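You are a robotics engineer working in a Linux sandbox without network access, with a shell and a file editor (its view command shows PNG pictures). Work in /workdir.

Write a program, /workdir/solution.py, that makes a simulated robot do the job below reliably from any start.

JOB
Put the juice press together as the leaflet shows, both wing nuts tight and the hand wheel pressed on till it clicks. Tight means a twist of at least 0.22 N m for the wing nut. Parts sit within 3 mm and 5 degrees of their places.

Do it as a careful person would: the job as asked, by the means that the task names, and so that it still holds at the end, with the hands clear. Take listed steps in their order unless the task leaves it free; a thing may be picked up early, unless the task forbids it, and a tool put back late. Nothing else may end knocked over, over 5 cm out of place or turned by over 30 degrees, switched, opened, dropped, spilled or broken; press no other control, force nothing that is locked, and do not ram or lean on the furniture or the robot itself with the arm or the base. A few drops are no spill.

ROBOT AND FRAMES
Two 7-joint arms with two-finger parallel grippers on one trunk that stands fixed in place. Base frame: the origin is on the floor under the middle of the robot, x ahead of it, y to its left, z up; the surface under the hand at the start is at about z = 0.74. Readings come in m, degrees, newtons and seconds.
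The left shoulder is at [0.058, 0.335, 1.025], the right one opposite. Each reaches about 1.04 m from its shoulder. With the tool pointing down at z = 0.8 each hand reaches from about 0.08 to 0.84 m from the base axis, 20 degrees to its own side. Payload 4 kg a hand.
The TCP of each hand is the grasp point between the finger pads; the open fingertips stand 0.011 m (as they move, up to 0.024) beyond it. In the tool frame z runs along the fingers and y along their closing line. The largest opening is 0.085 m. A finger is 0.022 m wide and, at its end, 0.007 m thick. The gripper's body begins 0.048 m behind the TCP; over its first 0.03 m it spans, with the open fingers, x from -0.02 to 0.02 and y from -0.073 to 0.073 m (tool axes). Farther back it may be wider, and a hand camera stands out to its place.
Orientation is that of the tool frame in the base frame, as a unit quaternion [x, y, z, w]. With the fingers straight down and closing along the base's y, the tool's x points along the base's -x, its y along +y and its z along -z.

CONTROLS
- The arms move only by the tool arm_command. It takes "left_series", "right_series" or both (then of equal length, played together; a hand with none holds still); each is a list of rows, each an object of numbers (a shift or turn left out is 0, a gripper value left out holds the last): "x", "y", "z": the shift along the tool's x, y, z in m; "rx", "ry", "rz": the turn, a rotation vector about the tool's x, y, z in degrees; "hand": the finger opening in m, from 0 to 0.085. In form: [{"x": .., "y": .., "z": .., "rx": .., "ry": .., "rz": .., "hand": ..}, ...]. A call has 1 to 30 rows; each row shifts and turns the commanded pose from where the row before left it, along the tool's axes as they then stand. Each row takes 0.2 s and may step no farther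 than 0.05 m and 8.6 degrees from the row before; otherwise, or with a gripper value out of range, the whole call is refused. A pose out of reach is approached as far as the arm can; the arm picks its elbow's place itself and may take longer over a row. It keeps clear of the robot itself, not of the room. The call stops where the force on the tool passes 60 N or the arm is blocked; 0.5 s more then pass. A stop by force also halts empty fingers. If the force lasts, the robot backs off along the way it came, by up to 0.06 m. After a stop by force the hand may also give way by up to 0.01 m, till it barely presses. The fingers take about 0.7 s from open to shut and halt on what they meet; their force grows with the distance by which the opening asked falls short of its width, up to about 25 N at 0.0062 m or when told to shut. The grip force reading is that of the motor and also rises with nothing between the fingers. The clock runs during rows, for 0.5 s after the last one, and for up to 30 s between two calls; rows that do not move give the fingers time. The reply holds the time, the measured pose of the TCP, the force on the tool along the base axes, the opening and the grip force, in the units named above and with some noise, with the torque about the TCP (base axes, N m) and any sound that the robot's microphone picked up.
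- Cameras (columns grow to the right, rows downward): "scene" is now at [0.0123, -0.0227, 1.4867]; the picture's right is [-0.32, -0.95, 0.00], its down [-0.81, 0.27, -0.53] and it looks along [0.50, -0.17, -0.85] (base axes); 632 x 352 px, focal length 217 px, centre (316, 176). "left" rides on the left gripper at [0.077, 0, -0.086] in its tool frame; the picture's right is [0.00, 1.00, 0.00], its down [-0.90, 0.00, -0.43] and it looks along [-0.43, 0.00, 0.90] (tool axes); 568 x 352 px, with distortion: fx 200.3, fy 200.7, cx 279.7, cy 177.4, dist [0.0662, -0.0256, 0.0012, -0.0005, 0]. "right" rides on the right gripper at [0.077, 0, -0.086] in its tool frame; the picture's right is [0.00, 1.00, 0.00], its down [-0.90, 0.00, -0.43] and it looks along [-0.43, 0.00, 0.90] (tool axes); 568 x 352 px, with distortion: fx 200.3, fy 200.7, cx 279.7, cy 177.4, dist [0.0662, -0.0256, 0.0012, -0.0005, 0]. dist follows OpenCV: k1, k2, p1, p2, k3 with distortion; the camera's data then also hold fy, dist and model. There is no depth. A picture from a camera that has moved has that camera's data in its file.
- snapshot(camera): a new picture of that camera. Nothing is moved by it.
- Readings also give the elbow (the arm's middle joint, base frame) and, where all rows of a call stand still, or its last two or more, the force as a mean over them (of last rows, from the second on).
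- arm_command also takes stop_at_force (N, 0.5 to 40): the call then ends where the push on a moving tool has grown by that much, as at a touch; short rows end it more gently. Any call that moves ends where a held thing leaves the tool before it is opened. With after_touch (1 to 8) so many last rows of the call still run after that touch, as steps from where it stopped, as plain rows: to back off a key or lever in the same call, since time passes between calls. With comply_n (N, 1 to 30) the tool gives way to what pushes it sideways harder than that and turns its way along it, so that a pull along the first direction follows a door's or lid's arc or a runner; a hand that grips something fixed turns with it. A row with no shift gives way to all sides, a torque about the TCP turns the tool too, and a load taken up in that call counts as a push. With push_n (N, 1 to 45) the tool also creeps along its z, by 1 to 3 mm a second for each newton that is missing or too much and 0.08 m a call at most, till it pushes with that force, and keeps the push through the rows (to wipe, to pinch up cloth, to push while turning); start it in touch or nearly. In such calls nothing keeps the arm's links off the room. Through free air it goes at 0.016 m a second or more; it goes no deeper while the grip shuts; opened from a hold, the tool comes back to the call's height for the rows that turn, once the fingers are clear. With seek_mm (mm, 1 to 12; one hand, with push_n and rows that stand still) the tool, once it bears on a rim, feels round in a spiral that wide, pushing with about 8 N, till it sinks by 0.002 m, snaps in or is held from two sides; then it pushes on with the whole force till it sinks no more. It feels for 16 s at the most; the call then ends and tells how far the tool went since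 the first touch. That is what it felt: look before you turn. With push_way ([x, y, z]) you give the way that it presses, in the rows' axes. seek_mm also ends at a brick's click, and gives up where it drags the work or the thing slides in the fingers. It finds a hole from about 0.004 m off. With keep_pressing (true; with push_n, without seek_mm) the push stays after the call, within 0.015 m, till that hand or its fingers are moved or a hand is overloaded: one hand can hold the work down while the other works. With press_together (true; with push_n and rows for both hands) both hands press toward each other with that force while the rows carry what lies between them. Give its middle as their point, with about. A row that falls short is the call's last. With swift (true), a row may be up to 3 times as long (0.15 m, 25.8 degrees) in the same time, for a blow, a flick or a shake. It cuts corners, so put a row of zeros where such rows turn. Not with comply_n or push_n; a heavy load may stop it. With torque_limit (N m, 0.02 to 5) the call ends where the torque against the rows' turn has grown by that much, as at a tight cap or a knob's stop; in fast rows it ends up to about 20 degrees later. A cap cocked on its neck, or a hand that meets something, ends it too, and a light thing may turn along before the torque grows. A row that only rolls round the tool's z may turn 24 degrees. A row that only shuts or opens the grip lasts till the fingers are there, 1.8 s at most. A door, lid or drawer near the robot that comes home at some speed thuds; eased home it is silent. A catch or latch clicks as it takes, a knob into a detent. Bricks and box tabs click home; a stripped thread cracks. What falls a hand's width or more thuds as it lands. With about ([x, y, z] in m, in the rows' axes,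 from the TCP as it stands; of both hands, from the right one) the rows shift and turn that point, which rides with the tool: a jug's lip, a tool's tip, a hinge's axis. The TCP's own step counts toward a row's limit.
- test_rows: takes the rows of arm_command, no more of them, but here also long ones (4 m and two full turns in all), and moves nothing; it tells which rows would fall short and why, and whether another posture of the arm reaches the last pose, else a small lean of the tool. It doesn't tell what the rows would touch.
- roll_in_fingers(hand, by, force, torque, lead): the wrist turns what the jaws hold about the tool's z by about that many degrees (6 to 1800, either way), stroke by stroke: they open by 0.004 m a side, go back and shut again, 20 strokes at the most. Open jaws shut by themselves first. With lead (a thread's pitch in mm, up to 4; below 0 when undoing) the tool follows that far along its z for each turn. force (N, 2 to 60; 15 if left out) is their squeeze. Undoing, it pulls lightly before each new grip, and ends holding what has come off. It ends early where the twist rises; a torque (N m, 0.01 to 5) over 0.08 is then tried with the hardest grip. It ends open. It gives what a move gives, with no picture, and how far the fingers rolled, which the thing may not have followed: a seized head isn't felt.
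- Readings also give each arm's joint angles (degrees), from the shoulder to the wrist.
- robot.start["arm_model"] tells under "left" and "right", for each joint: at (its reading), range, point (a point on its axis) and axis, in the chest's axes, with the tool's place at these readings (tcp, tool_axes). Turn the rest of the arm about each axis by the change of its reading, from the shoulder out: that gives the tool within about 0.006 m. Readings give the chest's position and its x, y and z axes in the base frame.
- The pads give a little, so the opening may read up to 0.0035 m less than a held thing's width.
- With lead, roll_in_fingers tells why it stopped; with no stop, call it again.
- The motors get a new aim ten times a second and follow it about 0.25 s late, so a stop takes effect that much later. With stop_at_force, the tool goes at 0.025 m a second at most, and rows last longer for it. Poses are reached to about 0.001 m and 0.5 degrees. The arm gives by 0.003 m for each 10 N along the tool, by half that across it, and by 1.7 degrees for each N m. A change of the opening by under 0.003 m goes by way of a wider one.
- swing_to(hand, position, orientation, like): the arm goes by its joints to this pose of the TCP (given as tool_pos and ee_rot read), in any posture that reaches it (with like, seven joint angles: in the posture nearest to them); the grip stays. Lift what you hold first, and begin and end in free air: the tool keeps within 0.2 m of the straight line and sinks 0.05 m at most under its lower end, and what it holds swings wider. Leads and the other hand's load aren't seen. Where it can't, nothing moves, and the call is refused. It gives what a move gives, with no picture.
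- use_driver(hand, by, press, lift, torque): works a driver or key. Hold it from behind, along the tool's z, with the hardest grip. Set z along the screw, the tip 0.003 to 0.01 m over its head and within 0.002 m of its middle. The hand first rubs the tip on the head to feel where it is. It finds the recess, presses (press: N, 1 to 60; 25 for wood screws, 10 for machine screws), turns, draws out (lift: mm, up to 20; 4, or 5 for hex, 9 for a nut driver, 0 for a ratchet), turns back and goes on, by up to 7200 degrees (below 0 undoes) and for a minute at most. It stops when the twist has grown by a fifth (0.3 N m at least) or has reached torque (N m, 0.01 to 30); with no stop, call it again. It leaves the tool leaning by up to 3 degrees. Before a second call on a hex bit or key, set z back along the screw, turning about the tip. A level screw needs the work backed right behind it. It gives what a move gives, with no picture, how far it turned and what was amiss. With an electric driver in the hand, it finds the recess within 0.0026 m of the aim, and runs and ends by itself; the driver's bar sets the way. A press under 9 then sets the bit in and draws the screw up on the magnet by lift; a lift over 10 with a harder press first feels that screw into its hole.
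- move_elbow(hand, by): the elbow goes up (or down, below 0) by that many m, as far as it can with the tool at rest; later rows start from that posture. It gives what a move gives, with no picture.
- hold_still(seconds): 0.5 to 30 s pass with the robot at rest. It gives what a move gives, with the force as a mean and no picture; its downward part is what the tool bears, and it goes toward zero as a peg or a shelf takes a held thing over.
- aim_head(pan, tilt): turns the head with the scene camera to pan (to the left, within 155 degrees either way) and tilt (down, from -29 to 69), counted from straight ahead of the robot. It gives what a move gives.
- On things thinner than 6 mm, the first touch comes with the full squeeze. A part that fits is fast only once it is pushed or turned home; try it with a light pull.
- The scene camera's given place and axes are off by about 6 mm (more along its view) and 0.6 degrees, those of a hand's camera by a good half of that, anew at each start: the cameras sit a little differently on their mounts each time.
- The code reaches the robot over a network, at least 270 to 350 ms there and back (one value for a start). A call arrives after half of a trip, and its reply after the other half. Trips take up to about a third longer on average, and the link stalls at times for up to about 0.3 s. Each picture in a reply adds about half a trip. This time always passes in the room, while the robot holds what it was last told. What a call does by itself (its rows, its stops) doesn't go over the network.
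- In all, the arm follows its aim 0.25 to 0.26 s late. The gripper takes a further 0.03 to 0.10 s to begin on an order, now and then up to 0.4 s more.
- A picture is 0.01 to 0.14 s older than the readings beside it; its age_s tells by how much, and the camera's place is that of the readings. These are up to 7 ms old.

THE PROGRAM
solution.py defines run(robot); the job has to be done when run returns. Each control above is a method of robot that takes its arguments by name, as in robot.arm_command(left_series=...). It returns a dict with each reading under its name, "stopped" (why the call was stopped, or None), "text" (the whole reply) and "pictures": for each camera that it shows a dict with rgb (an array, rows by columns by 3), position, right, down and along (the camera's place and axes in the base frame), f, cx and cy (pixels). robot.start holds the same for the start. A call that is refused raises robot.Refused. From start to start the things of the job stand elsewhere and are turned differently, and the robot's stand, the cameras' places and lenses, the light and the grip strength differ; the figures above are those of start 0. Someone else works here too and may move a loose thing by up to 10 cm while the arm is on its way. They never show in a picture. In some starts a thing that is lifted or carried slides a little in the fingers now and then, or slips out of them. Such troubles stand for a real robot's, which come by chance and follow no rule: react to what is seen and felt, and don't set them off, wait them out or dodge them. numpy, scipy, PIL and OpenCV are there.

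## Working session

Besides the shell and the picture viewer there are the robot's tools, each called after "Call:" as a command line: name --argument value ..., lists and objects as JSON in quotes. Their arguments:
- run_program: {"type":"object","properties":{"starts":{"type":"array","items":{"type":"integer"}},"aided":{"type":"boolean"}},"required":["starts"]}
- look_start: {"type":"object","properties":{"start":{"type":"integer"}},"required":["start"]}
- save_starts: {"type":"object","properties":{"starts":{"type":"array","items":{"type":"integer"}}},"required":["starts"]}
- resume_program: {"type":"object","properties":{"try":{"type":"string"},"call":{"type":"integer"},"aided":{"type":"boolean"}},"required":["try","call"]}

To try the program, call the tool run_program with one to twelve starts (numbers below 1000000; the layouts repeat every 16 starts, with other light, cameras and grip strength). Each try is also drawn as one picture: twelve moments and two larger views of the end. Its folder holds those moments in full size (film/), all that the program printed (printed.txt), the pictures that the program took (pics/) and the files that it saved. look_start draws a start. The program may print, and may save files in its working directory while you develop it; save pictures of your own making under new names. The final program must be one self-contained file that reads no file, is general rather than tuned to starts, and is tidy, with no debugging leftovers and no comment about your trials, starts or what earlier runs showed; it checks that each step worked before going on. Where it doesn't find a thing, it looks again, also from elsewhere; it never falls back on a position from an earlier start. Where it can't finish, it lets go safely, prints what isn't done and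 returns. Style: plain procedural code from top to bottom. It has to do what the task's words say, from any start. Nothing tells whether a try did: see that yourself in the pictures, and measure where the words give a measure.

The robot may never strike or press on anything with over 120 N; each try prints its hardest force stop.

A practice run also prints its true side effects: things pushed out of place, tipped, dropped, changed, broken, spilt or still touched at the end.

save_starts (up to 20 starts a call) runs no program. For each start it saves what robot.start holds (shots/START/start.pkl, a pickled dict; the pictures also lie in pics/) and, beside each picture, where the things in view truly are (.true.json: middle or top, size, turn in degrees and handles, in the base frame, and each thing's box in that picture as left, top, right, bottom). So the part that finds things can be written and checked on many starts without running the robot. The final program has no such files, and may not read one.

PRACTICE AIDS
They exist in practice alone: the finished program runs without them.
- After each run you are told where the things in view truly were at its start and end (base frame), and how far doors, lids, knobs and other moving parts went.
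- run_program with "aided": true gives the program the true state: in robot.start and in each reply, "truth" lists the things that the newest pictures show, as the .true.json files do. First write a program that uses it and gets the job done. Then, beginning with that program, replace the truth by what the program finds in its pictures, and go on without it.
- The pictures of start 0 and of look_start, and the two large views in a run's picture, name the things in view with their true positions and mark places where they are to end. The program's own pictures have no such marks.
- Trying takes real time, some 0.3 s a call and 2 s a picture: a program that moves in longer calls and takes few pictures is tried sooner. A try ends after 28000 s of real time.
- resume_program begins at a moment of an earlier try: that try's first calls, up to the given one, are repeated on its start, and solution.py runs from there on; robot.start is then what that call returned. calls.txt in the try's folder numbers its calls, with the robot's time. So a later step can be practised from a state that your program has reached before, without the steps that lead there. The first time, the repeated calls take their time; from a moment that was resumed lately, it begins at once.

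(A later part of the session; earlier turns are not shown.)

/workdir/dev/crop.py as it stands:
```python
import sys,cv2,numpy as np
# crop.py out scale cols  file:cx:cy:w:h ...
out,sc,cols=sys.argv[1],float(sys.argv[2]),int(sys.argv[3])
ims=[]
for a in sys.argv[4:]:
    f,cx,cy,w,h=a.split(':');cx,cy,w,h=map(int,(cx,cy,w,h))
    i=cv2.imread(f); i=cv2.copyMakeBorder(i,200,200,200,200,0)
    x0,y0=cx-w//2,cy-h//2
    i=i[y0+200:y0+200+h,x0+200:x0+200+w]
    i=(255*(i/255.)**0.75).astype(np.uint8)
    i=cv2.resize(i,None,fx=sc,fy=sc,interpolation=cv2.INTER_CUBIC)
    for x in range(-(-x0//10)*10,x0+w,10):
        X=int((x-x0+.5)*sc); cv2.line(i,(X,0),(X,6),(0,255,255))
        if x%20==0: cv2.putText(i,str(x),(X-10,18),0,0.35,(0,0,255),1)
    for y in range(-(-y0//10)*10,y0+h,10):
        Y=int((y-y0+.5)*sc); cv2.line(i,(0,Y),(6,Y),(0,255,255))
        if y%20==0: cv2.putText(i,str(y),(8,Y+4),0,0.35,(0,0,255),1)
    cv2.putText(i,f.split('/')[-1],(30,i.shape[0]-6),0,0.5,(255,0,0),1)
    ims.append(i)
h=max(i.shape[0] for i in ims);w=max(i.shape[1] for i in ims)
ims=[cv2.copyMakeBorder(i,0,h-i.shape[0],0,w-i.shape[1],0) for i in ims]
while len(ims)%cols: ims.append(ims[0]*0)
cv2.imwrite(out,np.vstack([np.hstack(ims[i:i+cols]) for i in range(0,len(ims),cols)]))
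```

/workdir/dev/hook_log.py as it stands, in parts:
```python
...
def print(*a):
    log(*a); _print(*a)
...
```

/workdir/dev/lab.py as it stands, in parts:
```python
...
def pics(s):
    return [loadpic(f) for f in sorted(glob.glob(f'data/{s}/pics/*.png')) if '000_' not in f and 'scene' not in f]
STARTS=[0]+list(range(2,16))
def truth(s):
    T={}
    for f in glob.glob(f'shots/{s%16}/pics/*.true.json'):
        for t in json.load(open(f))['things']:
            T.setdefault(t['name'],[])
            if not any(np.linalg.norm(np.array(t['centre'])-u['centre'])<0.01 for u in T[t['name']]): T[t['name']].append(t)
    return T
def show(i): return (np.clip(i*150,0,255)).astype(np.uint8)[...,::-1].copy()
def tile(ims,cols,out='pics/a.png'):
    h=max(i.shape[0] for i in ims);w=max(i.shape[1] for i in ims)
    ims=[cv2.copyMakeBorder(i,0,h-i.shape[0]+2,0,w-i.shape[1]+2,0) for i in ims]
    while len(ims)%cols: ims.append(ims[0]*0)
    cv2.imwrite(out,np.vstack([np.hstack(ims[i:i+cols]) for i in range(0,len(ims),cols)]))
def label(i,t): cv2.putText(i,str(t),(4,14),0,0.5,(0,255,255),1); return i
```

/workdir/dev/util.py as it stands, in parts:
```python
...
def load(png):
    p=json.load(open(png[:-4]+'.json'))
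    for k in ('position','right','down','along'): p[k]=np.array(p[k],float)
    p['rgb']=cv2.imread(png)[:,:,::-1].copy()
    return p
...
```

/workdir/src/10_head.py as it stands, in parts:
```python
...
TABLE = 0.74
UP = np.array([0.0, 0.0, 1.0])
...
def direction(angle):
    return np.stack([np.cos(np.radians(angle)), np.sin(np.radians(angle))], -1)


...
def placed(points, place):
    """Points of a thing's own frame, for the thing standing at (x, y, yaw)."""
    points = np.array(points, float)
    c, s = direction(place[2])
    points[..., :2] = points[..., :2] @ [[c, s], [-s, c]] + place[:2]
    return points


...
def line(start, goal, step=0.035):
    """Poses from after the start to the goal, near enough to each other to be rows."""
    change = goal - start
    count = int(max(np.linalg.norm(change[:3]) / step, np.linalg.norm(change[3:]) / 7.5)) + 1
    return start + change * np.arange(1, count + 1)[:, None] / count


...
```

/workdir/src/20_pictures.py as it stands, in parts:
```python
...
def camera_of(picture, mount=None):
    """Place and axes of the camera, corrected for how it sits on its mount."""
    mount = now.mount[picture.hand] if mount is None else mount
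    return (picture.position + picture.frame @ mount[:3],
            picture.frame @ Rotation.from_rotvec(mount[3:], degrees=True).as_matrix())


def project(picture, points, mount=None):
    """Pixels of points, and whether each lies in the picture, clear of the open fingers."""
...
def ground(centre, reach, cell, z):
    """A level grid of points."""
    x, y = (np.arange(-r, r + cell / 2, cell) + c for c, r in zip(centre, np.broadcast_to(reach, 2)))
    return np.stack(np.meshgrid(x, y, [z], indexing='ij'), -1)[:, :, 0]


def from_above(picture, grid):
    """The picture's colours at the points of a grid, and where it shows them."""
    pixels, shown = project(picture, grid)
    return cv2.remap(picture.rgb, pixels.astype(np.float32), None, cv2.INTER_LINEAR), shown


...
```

View /workdir/pics/a.png

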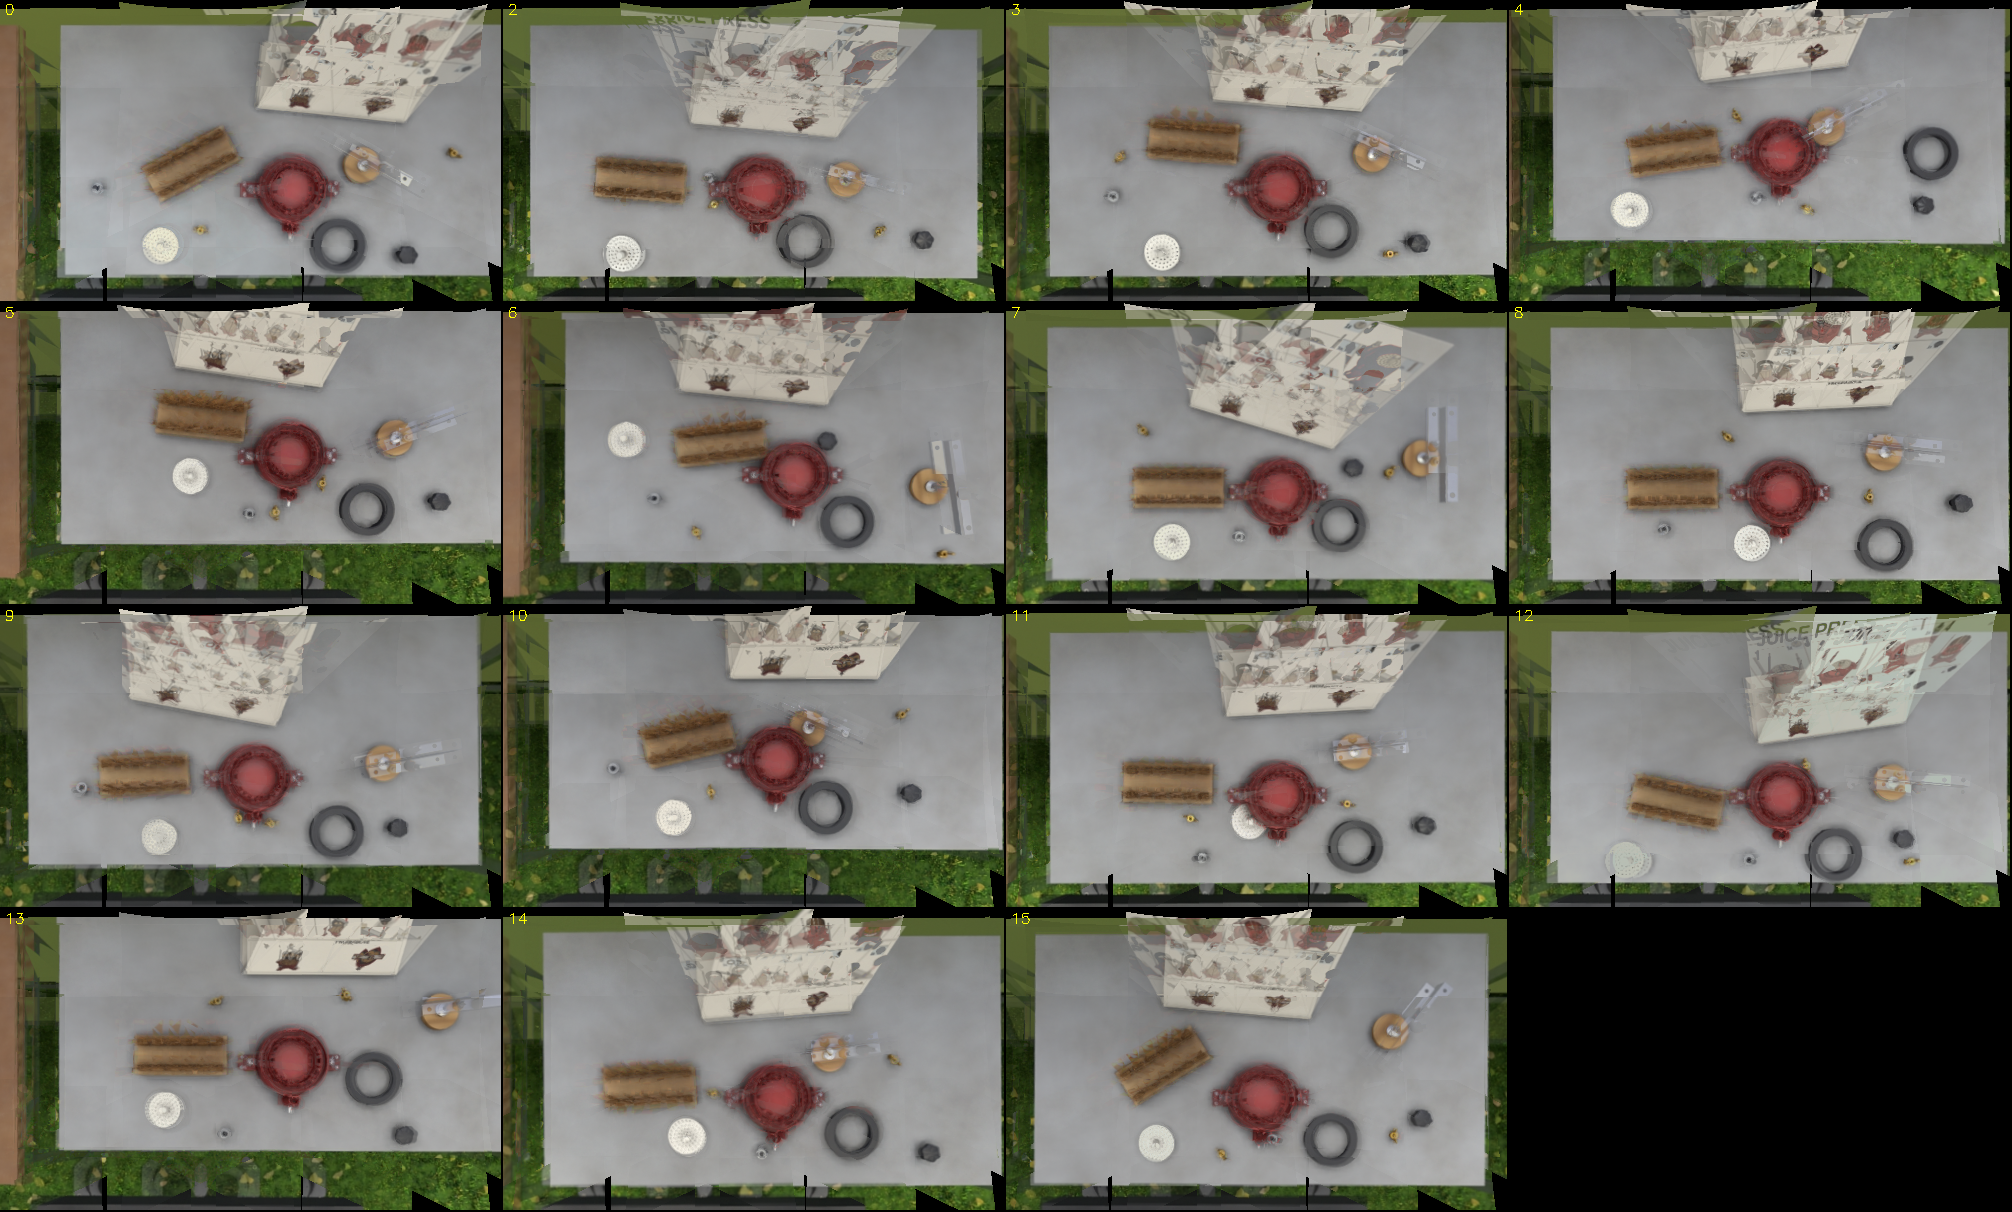

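```bash
cd /workdir; P=runs/004_start1/pics; python dev/crop.py pics/a.png 4 2 $P/042_right.png:275:150:240:170 $P/047_right.png:140:100:240:200 $P/052_right.png:120:110:240:200 $P/139_left.png:280:160:240:170
```

```text
(no output)
```

View /workdir/pics/a.png

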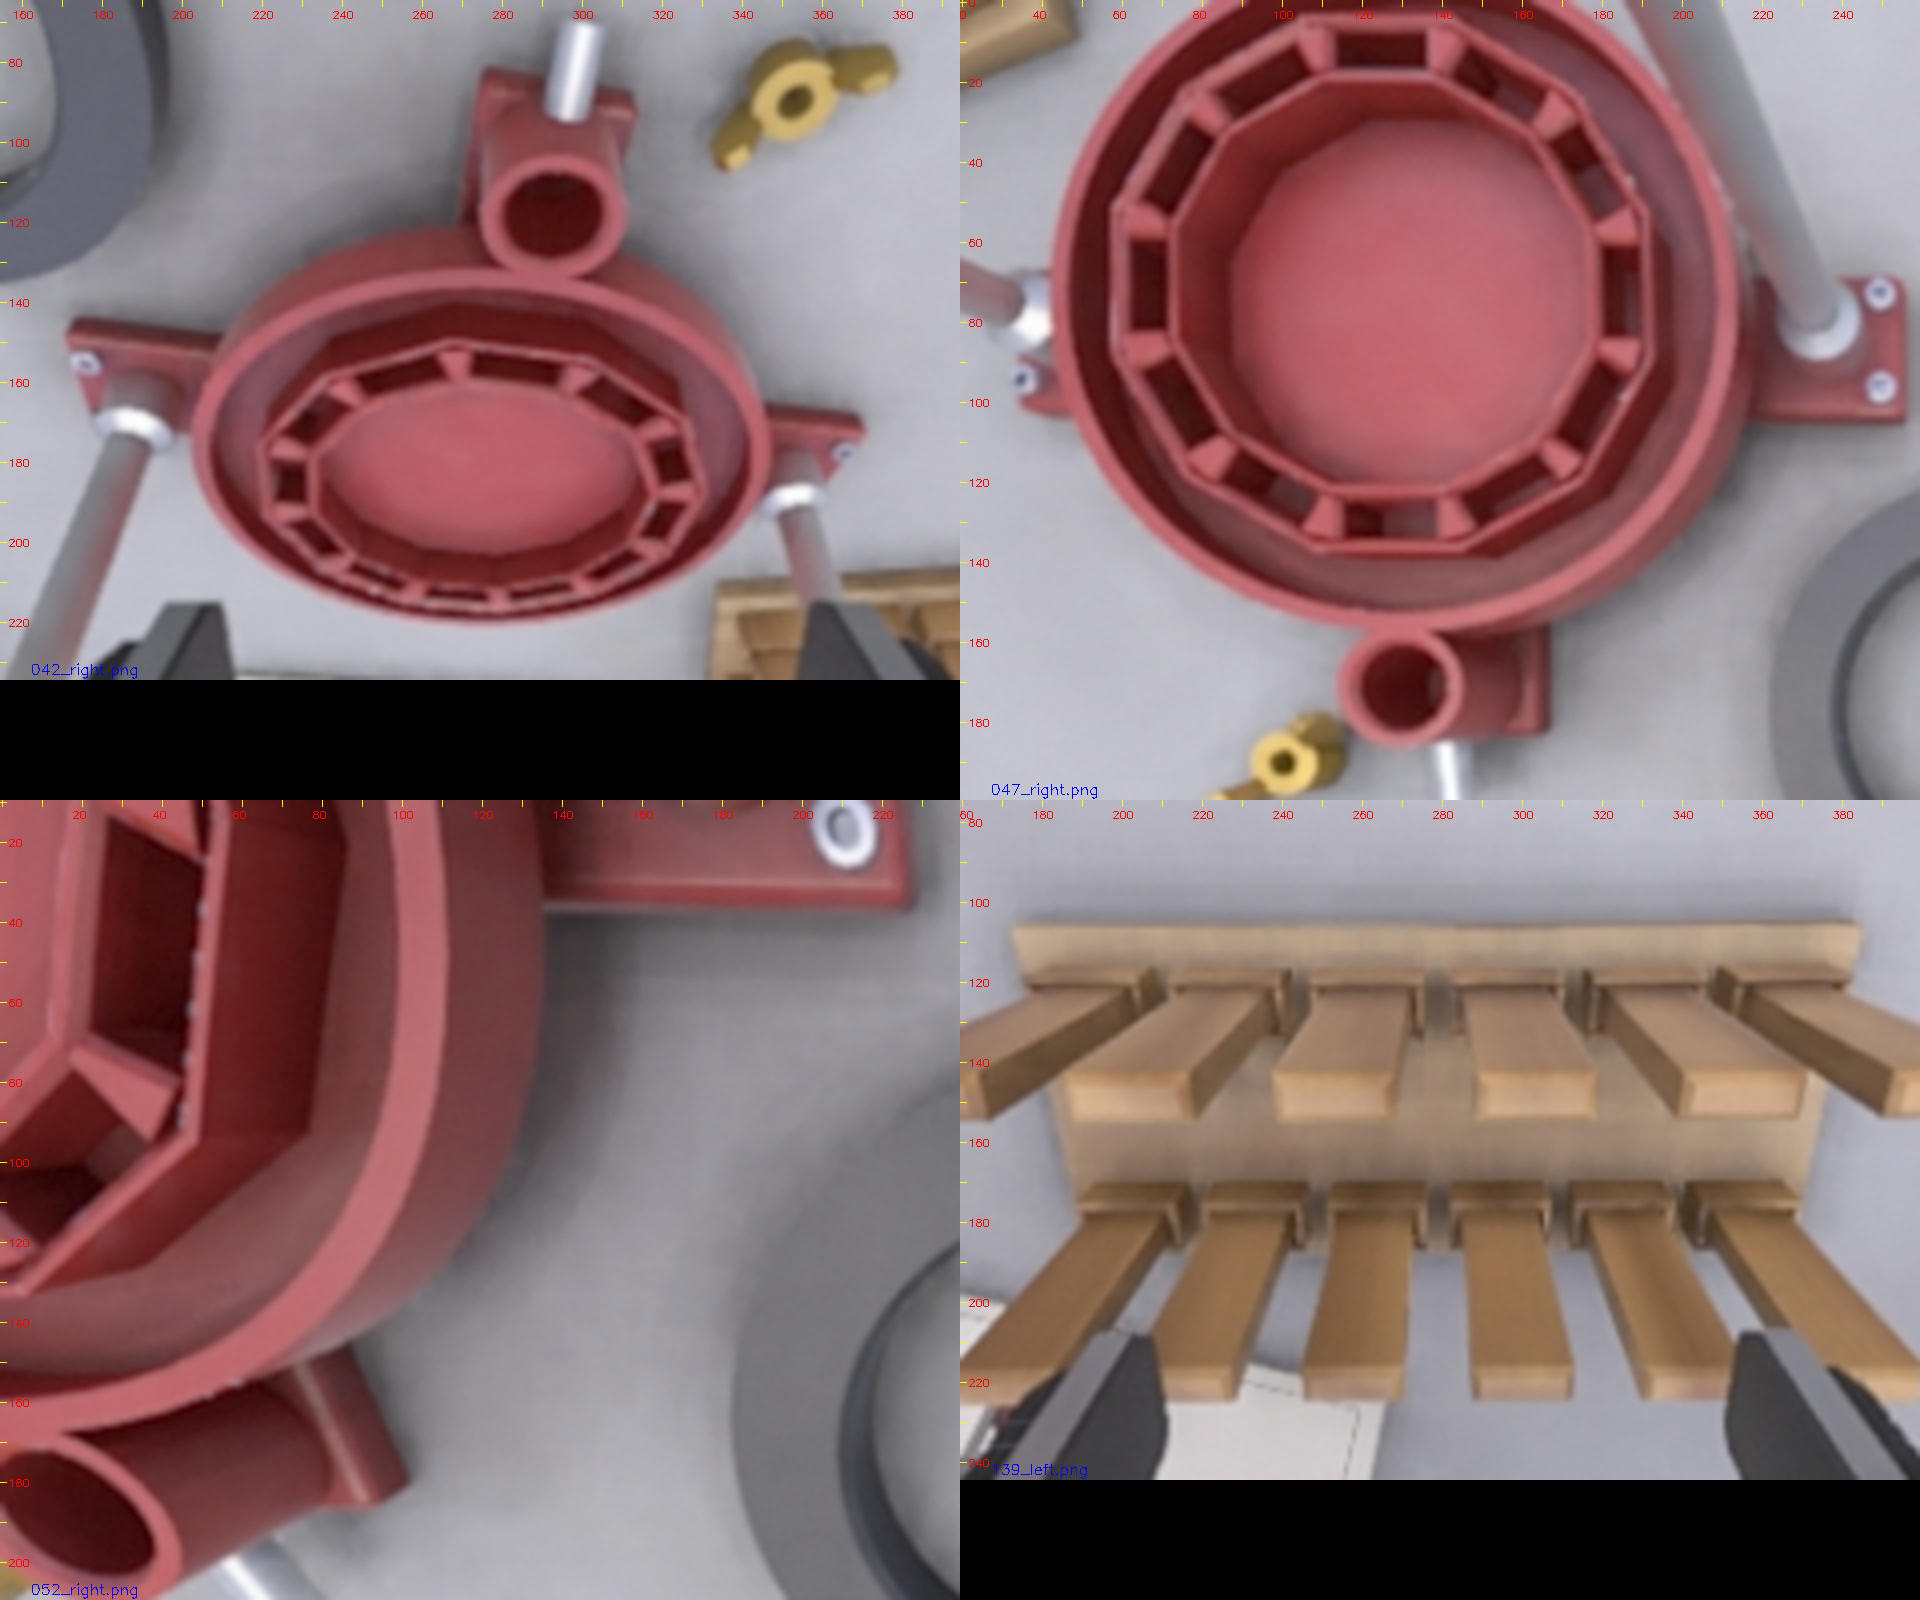

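```bash
cd /workdir; cat > src/15_shapes.py <<'E'

# ---------------------------------------------------------------- the things
# A solid is an upright prism: (outline, foot, top), with heights over the thing's underside.
# An outline that runs clockwise is a hole. A tint weighs red, green and blue so that the thing
# reads higher than the table.

def circle(radius, x=0.0, y=0.0):
    return radius * direction(np.arange(0, 360, 7.5)) + [x, y]


def box(half_x, half_y, x=0.0, y=0.0):
    return np.array([[1, 1], [-1, 1], [-1, -1], [1, -1]]) * [half_x, half_y] + [x, y]


RED, YELLOW, DARK, WHITE = np.float32([[1, -2, 1], [0, 1, -1], [-0.6, -0.4, 0], [0.3, 0.4, 0.3]])
POST, SOCKET, POCKET = 0.112, 0.107, 0.062
SLOTS = [(0.04 * column - 0.1, 0.07 * row - 0.035) for row in range(2) for column in range(6)]
LOBES = np.arange(0, 360, 7.5)

SHAPES = {
    'base': Record(tint=RED, level=0.034, turns=360, solids=[
        (circle(0.0915), 0.016, 0.038), (box(0.022, 0.135), 0, 0.012), (box(0.04, 0.02, -0.085), 0, 0.012),
        (circle(0.017, -SOCKET), 0.012, 0.036)]),
    'rack': Record(tint=YELLOW, level=0.010, turns=180, solids=[(box(0.125, 0.052), 0, 0.012)]
                   + [(box(0.012, 0.005, x, y), 0.012, 0.112) for x, y in SLOTS]),
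    'drain plate': Record(tint=WHITE, level=0.005, turns=0, solids=[(circle(0.0505), 0, 0.005)]),
    'strainer': Record(tint=DARK, level=0.030, turns=0, solids=[(circle(0.007), 0.017, 0.034)]),
    'hoop': Record(tint=DARK, level=0.012, turns=0, solids=[(circle(0.073), 0, 0.018), (circle(0.0535)[::-1], 0, 0.018)]),
    'press head': Record(tint=YELLOW, level=0.010, turns=0, solids=[(circle(0.0495), 0, 0.014)]),
    'wing nut': Record(tint=YELLOW, level=0.008, turns=180, solids=[
        (circle(0.0095), 0, 0.010), (box(0.006, 0.002, 0.015), 0.006, 0.018), (box(0.006, 0.002, -0.015), 0.006, 0.018)]),
    'hand wheel': Record(tint=DARK, level=0.020, turns=60, solids=[
        ((0.0272 + 0.0015 * np.cos(np.radians(6 * LOBES)))[:, None] * direction(LOBES), 0.014, 0.024)]),
}

E
cat > src/30_find.py <<'E'

# ---------------------------------------------------------------- finding things

def mosaic(pictures, grid):
    """The median of the pictures on a level grid: what stands at that level comes out sharp."""
    layers, shown = map(np.array, zip(*(from_above(picture, grid) for picture in pictures)))
    layers[~shown] = np.inf
    layers.sort(axis=0)
    count = shown.sum(0)[None, ..., None]
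    middle = sum(np.take_along_axis(layers, np.maximum(index, 0), 0)[0] for index in ((count - 1) // 2, count // 2)) / 2
    return np.where(count[0] > 0, middle, 1).astype(np.float32)


def resampled(loop, spacing):
    """Evenly spaced points round a closed line."""
    loop = np.vstack([loop, loop[:1]])
    way = np.r_[0, np.cumsum(np.linalg.norm(np.diff(loop, axis=0), axis=1))]
    stops = np.linspace(0, way[-1], max(int(way[-1] / spacing), 12), endpoint=False)
    return np.stack([np.interp(stops, way, column) for column in loop.T], 1)


def normals(loop):
    along = np.roll(loop, -1, 0) - np.roll(loop, 1, 0)
    return along[:, ::-1] * [1, -1] / (np.linalg.norm(along, axis=1, keepdims=True) + 1e-9)


def silhouette(picture, solids, place):
    """Points of a thing's outline against its background, with their pixels and outward normals."""
    eye = placed(camera_of(picture)[0][:2] - place[:2], (0, 0, -place[2]))
    spacing = 2 * np.linalg.norm(picture.position - [*place[:2], place[3]]) / picture.fx
    cover = np.zeros(picture.rgb.shape[:2], np.uint8)
    found = []
    for outline, foot, top in solids:
        following = np.roll(outline, -1, 0)
        side, sight = following - outline, eye - outline
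        z = np.where(side[:, 0] * sight[:, 1] < side[:, 1] * sight[:, 0], foot, top)
        points = resampled(np.stack([np.c_[outline, z], np.c_[following, z]], 1).reshape(-1, 3), spacing)
        pixels, shown = project(picture, in_room(points, place))
        solid = cv2.contourArea(outline.astype(np.float32), oriented=True) > 0
        cv2.fillPoly(cover, [np.clip(pixels, -2000, 2000).round().astype(np.int32)], int(solid))
        found.append(np.c_[points, pixels, -normals(pixels)][shown])
    found = np.vstack(found)
    outside = (found[:, 3:5] + 2.5 * found[:, 5:]).round().astype(int)
    found = found[cover[outside[:, 1], outside[:, 0]] == 0]
    return found[:, :3], found[:, 3:5], found[:, 5:]


def in_room(points, place):
    return placed(points, place) + place[3] * UP


def edges(picture, shape, place, reach):
    """For each point of the outline, the nearest strong edge in the picture and its strength."""
    points, pixels, normal = silhouette(picture, shape.solids, place)
    steps = np.arange(-reach - 1.5, reach + 1.6, 0.5)
    probes = pixels[:, None] + steps[:, None] * normal[:, None]
    image = cv2.GaussianBlur(picture.rgb @ shape.tint, None, 0.7)
    profile = map_coordinates(image, [probes[..., 1], probes[..., 0]], order=1, mode='nearest')
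    drop, steps = profile[:, :-4] - profile[:, 4:], steps[2:-2]
    best = 1 + (drop * np.exp(-0.5 * (steps / reach) ** 2))[:, 1:-1].argmax(1)
    before, peak, after = (drop[np.arange(len(best)), best + k] for k in (-1, 0, 1))
    offset = steps[best] + 0.5 * np.clip(0.5 * (after - before) / np.maximum(2 * peak - before - after, 1e-6), -1, 1)
    return points, pixels + offset[:, None] * normal, normal, peak, offset

E
cat > dev/a2.py <<'E'
exec(open('/workdir/dev/lab.py').read())
def score(P,name,centre=(0.56,-0.12),reach=(0.36,0.68),cell=0.002,eps=0.05):
    sh=SHAPES[name]; g=ground(centre,reach,cell,TABLE+sh.level); m=mosaic(P,g)
    im=cv2.GaussianBlur(m@sh.tint,None,1.0); gx,gy=np.gradient(im); n=np.hypot(gx,gy)+eps*cell/0.002; gx,gy=gx/n,gy/n
    best=np.full(im.shape,-1.); yaw=np.zeros(im.shape)
    for a in np.arange(0,max(sh.turns,1),6 if name in('base','rack') else 15):
        L=[placed(resampled(o,cell),(0,0,a)) for o,f,t in sh.solids if f-0.012<sh.level<t+0.02][:1 if name=='rack' else 9]
        pts=np.vstack(L); nn=np.vstack([normals(l) for l in L]); R=int(abs(pts).max()/cell)+2
        k=np.zeros((2,2*R+1,2*R+1),np.float32); ij=(pts/cell).round().astype(int)+R
        for c in (0,1): np.add.at(k[c],(ij[:,0],ij[:,1]),-nn[:,c]/len(pts))
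        s=cv2.filter2D(gx,-1,k[0])+cv2.filter2D(gy,-1,k[1])
        yaw[s>best]=a; best=np.maximum(best,s)
    out=[]
    for i in range(3):
        j=np.unravel_index(best.argmax(),best.shape); out.append((*g[j][:2],yaw[j],best[j])); best[np.linalg.norm(g-g[j],axis=-1)<0.03]=-1
    return np.array(out),m
res={}
for s in STARTS:
    P=pics(s)[:8]; T=truth(s); line_=f'{s:2d} '
    for name,tn in (('base',0),('rack',0),('drain plate','drain plate'),('strainer','juice strainer'),('hoop','basket hoop'),('press head','press head'),('wing nut',0),('hand wheel',0)):
        o,m=score(P,name); res[s,name]=o
        e=f"e{1000*np.linalg.norm(o[0,:2]-T[tn][0]['centre'][:2]):.0f}" if tn else ''
        line_+=f"{name[-5:]} {o[0,3]:.2f}/{o[1,3]:.2f}{'/%.2f'%o[2,3] if 'nut' in name else ''} {e} | "
    print(line_,res[s,'base'][0,:3],flush=True)
pickle.dump(res,open('dev/coarse.pkl','wb'))
E
time python dev/a2.py
```

```text
 0 base 0.43/0.18  | rack 0.28/0.26  | plate 0.63/0.56 e1 | ainer 0.73/0.67 e1 | hoop 0.37/0.25 e10 |  head 0.40/0.39 e608 | g nut 0.33/0.32/0.26  | wheel 0.62/0.52  |  [ 0.474 -0.262  0.   ]
 2 base 0.40/0.20  | rack 0.30/0.29  | plate 0.75/0.44 e5 | ainer 0.70/0.61 e4 | hoop 0.31/0.23 e16 |  head 0.44/0.17 e5 | g nut 0.46/0.39/0.35  | wheel 0.63/0.43  |  [ 0.466 -0.158  0.   ]
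 3 base 0.39/0.19  | rack 0.31/0.28  | plate 0.66/0.54 e2 | ainer 0.65/0.62 e1 | hoop 0.32/0.26 e18 |  head 0.45/0.24 e3 | g nut 0.34/0.32/0.30  | wheel 0.59/0.48  |  [ 0.47  -0.212  0.   ]
 4 base 0.40/0.18  | rack 0.28/0.27  | plate 0.77/0.48 e5 | ainer 0.62/0.61 e6 | hoop 0.39/0.26 e26 |  head 0.40/0.34 e4 | g nut 0.36/0.33/0.31  | wheel 0.62/0.46  |  [ 0.568 -0.206  0.   ]
 5 base 0.38/0.17  | rack 0.26/0.26  | plate 0.77/0.52 e7 | ainer 0.70/0.64 e6 | hoop 0.38/0.26 e25 |  head 0.44/0.25 e5 | g nut 0.36/0.35/0.29  | wheel 0.63/0.47  |  [ 0.574 -0.256  0.   ]
 6 base 0.45/0.16  | rack 0.29/0.28  | plate 0.72/0.59 e3 | ainer 0.68/0.66 e3 | hoop 0.31/0.26 e15 |  head 0.47/0.26 e7 | g nut 0.37/0.32/0.25  | wheel 0.60/0.41  |  [ 0.52  -0.262  0.   ]
 7 base 0.35/0.17  | rack 0.29/0.27  | plate 0.72/0.56 e1 | ainer 0.70/0.58 e4 | hoop 0.29/0.25 e18 |  head 0.44/0.31 e1 | g nut 0.34/0.33/0.29  | wheel 0.61/0.56  |  [ 0.474 -0.208  0.   ]
 8 base 0.34/0.16  | rack 0.25/0.25  | plate 0.75/0.55 e2 | ainer 0.71/0.65 e2 | hoop 0.40/0.27 e18 |  head 0.41/0.19 e1 | g nut 0.36/0.35/0.31  | wheel 0.59/0.45  |  [ 0.47 -0.21  0.  ]
 9 base 0.34/0.17  | rack 0.25/0.24  | plate 0.63/0.55 e2 | ainer 0.63/0.59 e214 | hoop 0.33/0.27 e20 |  head 0.37/0.24 e1 | g nut 0.35/0.28/0.25  | wheel 0.62/0.46  |  [ 0.52 -0.16  0.  ]
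10 base 0.44/0.16  | rack 0.25/0.25  | plate 0.75/0.55 e4 | ainer 0.68/0.61 e5 | hoop 0.31/0.30 e191 |  head 0.33/0.30 e3 | g nut 0.36/0.35/0.27  | wheel 0.66/0.45  |  [ 0.568 -0.212  0.   ]
11 base 0.41/0.19  | rack 0.27/0.27  | plate 0.57/0.54 e307 | ainer 0.65/0.61 e6 | hoop 0.39/0.27 e20 |  head 0.42/0.20 e1 | g nut 0.36/0.35/0.31  | wheel 0.64/0.47  |  [ 0.47  -0.212  0.   ]
12 base 0.47/0.19  | rack 0.27/0.26  | plate 0.55/0.41 e588 | ainer 0.72/0.64 e2 | hoop 0.36/0.27 e20 |  head 0.40/0.19 e1 | g nut 0.37/0.37/0.29  | wheel 0.62/0.40  |  [ 0.468 -0.21   0.   ]
13 base 0.33/0.17  | rack 0.28/0.27  | plate 0.72/0.58 e4 | ainer 0.68/0.61 e1 | hoop 0.39/0.26 e1 |  head 0.37/0.21 e9 | g nut 0.32/0.31/0.28  | wheel 0.57/0.55  |  [ 0.572 -0.262  0.   ]
14 base 0.42/0.16  | rack 0.26/0.22  | plate 0.69/0.46 e1 | ainer 0.67/0.65 e4 | hoop 0.35/0.30 e18 |  head 0.38/0.19 e1 | g nut 0.31/0.29/0.28  | wheel 0.62/0.49  |  [ 0.468 -0.21   0.   ]
15 base 0.33/0.19  | rack 0.23/0.23  | plate 0.70/0.55 e5 | ainer 0.60/0.59 e450 | hoop 0.37/0.21 e6 |  head 0.44/0.23 e2 | g nut 0.40/0.30/0.26  | wheel 0.63/0.43  |  [ 0.474 -0.158  0.   ]
real	0m53.511s
user	0m53.725s
sys	0m0.792s
```

```bash
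cd /workdir; cat > dev/a3.py <<'E'
exec(open('/workdir/dev/lab.py').read())
res=pickle.load(open('dev/coarse.pkl','rb')); ims=[]
for s in STARTS:
    P=pics(s)[:8]; T=truth(s); row=[]
    for name,c,r in (('drain plate',T['drain plate'][0]['centre'],.08),('strainer',T['juice strainer'][0]['centre'],.04),('hoop',T['basket hoop'][0]['centre'],.09),('press head',T['press head'][0]['centre'],.08),('wing nut',res[s,'wing nut'][0],.04),('wing nut',res[s,'wing nut'][1],.04),('hand wheel',res[s,'hand wheel'][0],.05)):
        m=mosaic(P,ground(c[:2],r,r/60,TABLE+SHAPES[name].level)); row.append(show(m[::-1,::-1][:120,:120]))
    ims.append(label(np.hstack(row),s))
tile(ims,2)
E
python dev/a3.py;  P=runs/004_start1/pics; python dev/crop.py pics/b.png 3.5 2 $P/047_right.png:280:176:240:150 $P/058_right.png:280:160:280:170 
```

```text
(no output)
```

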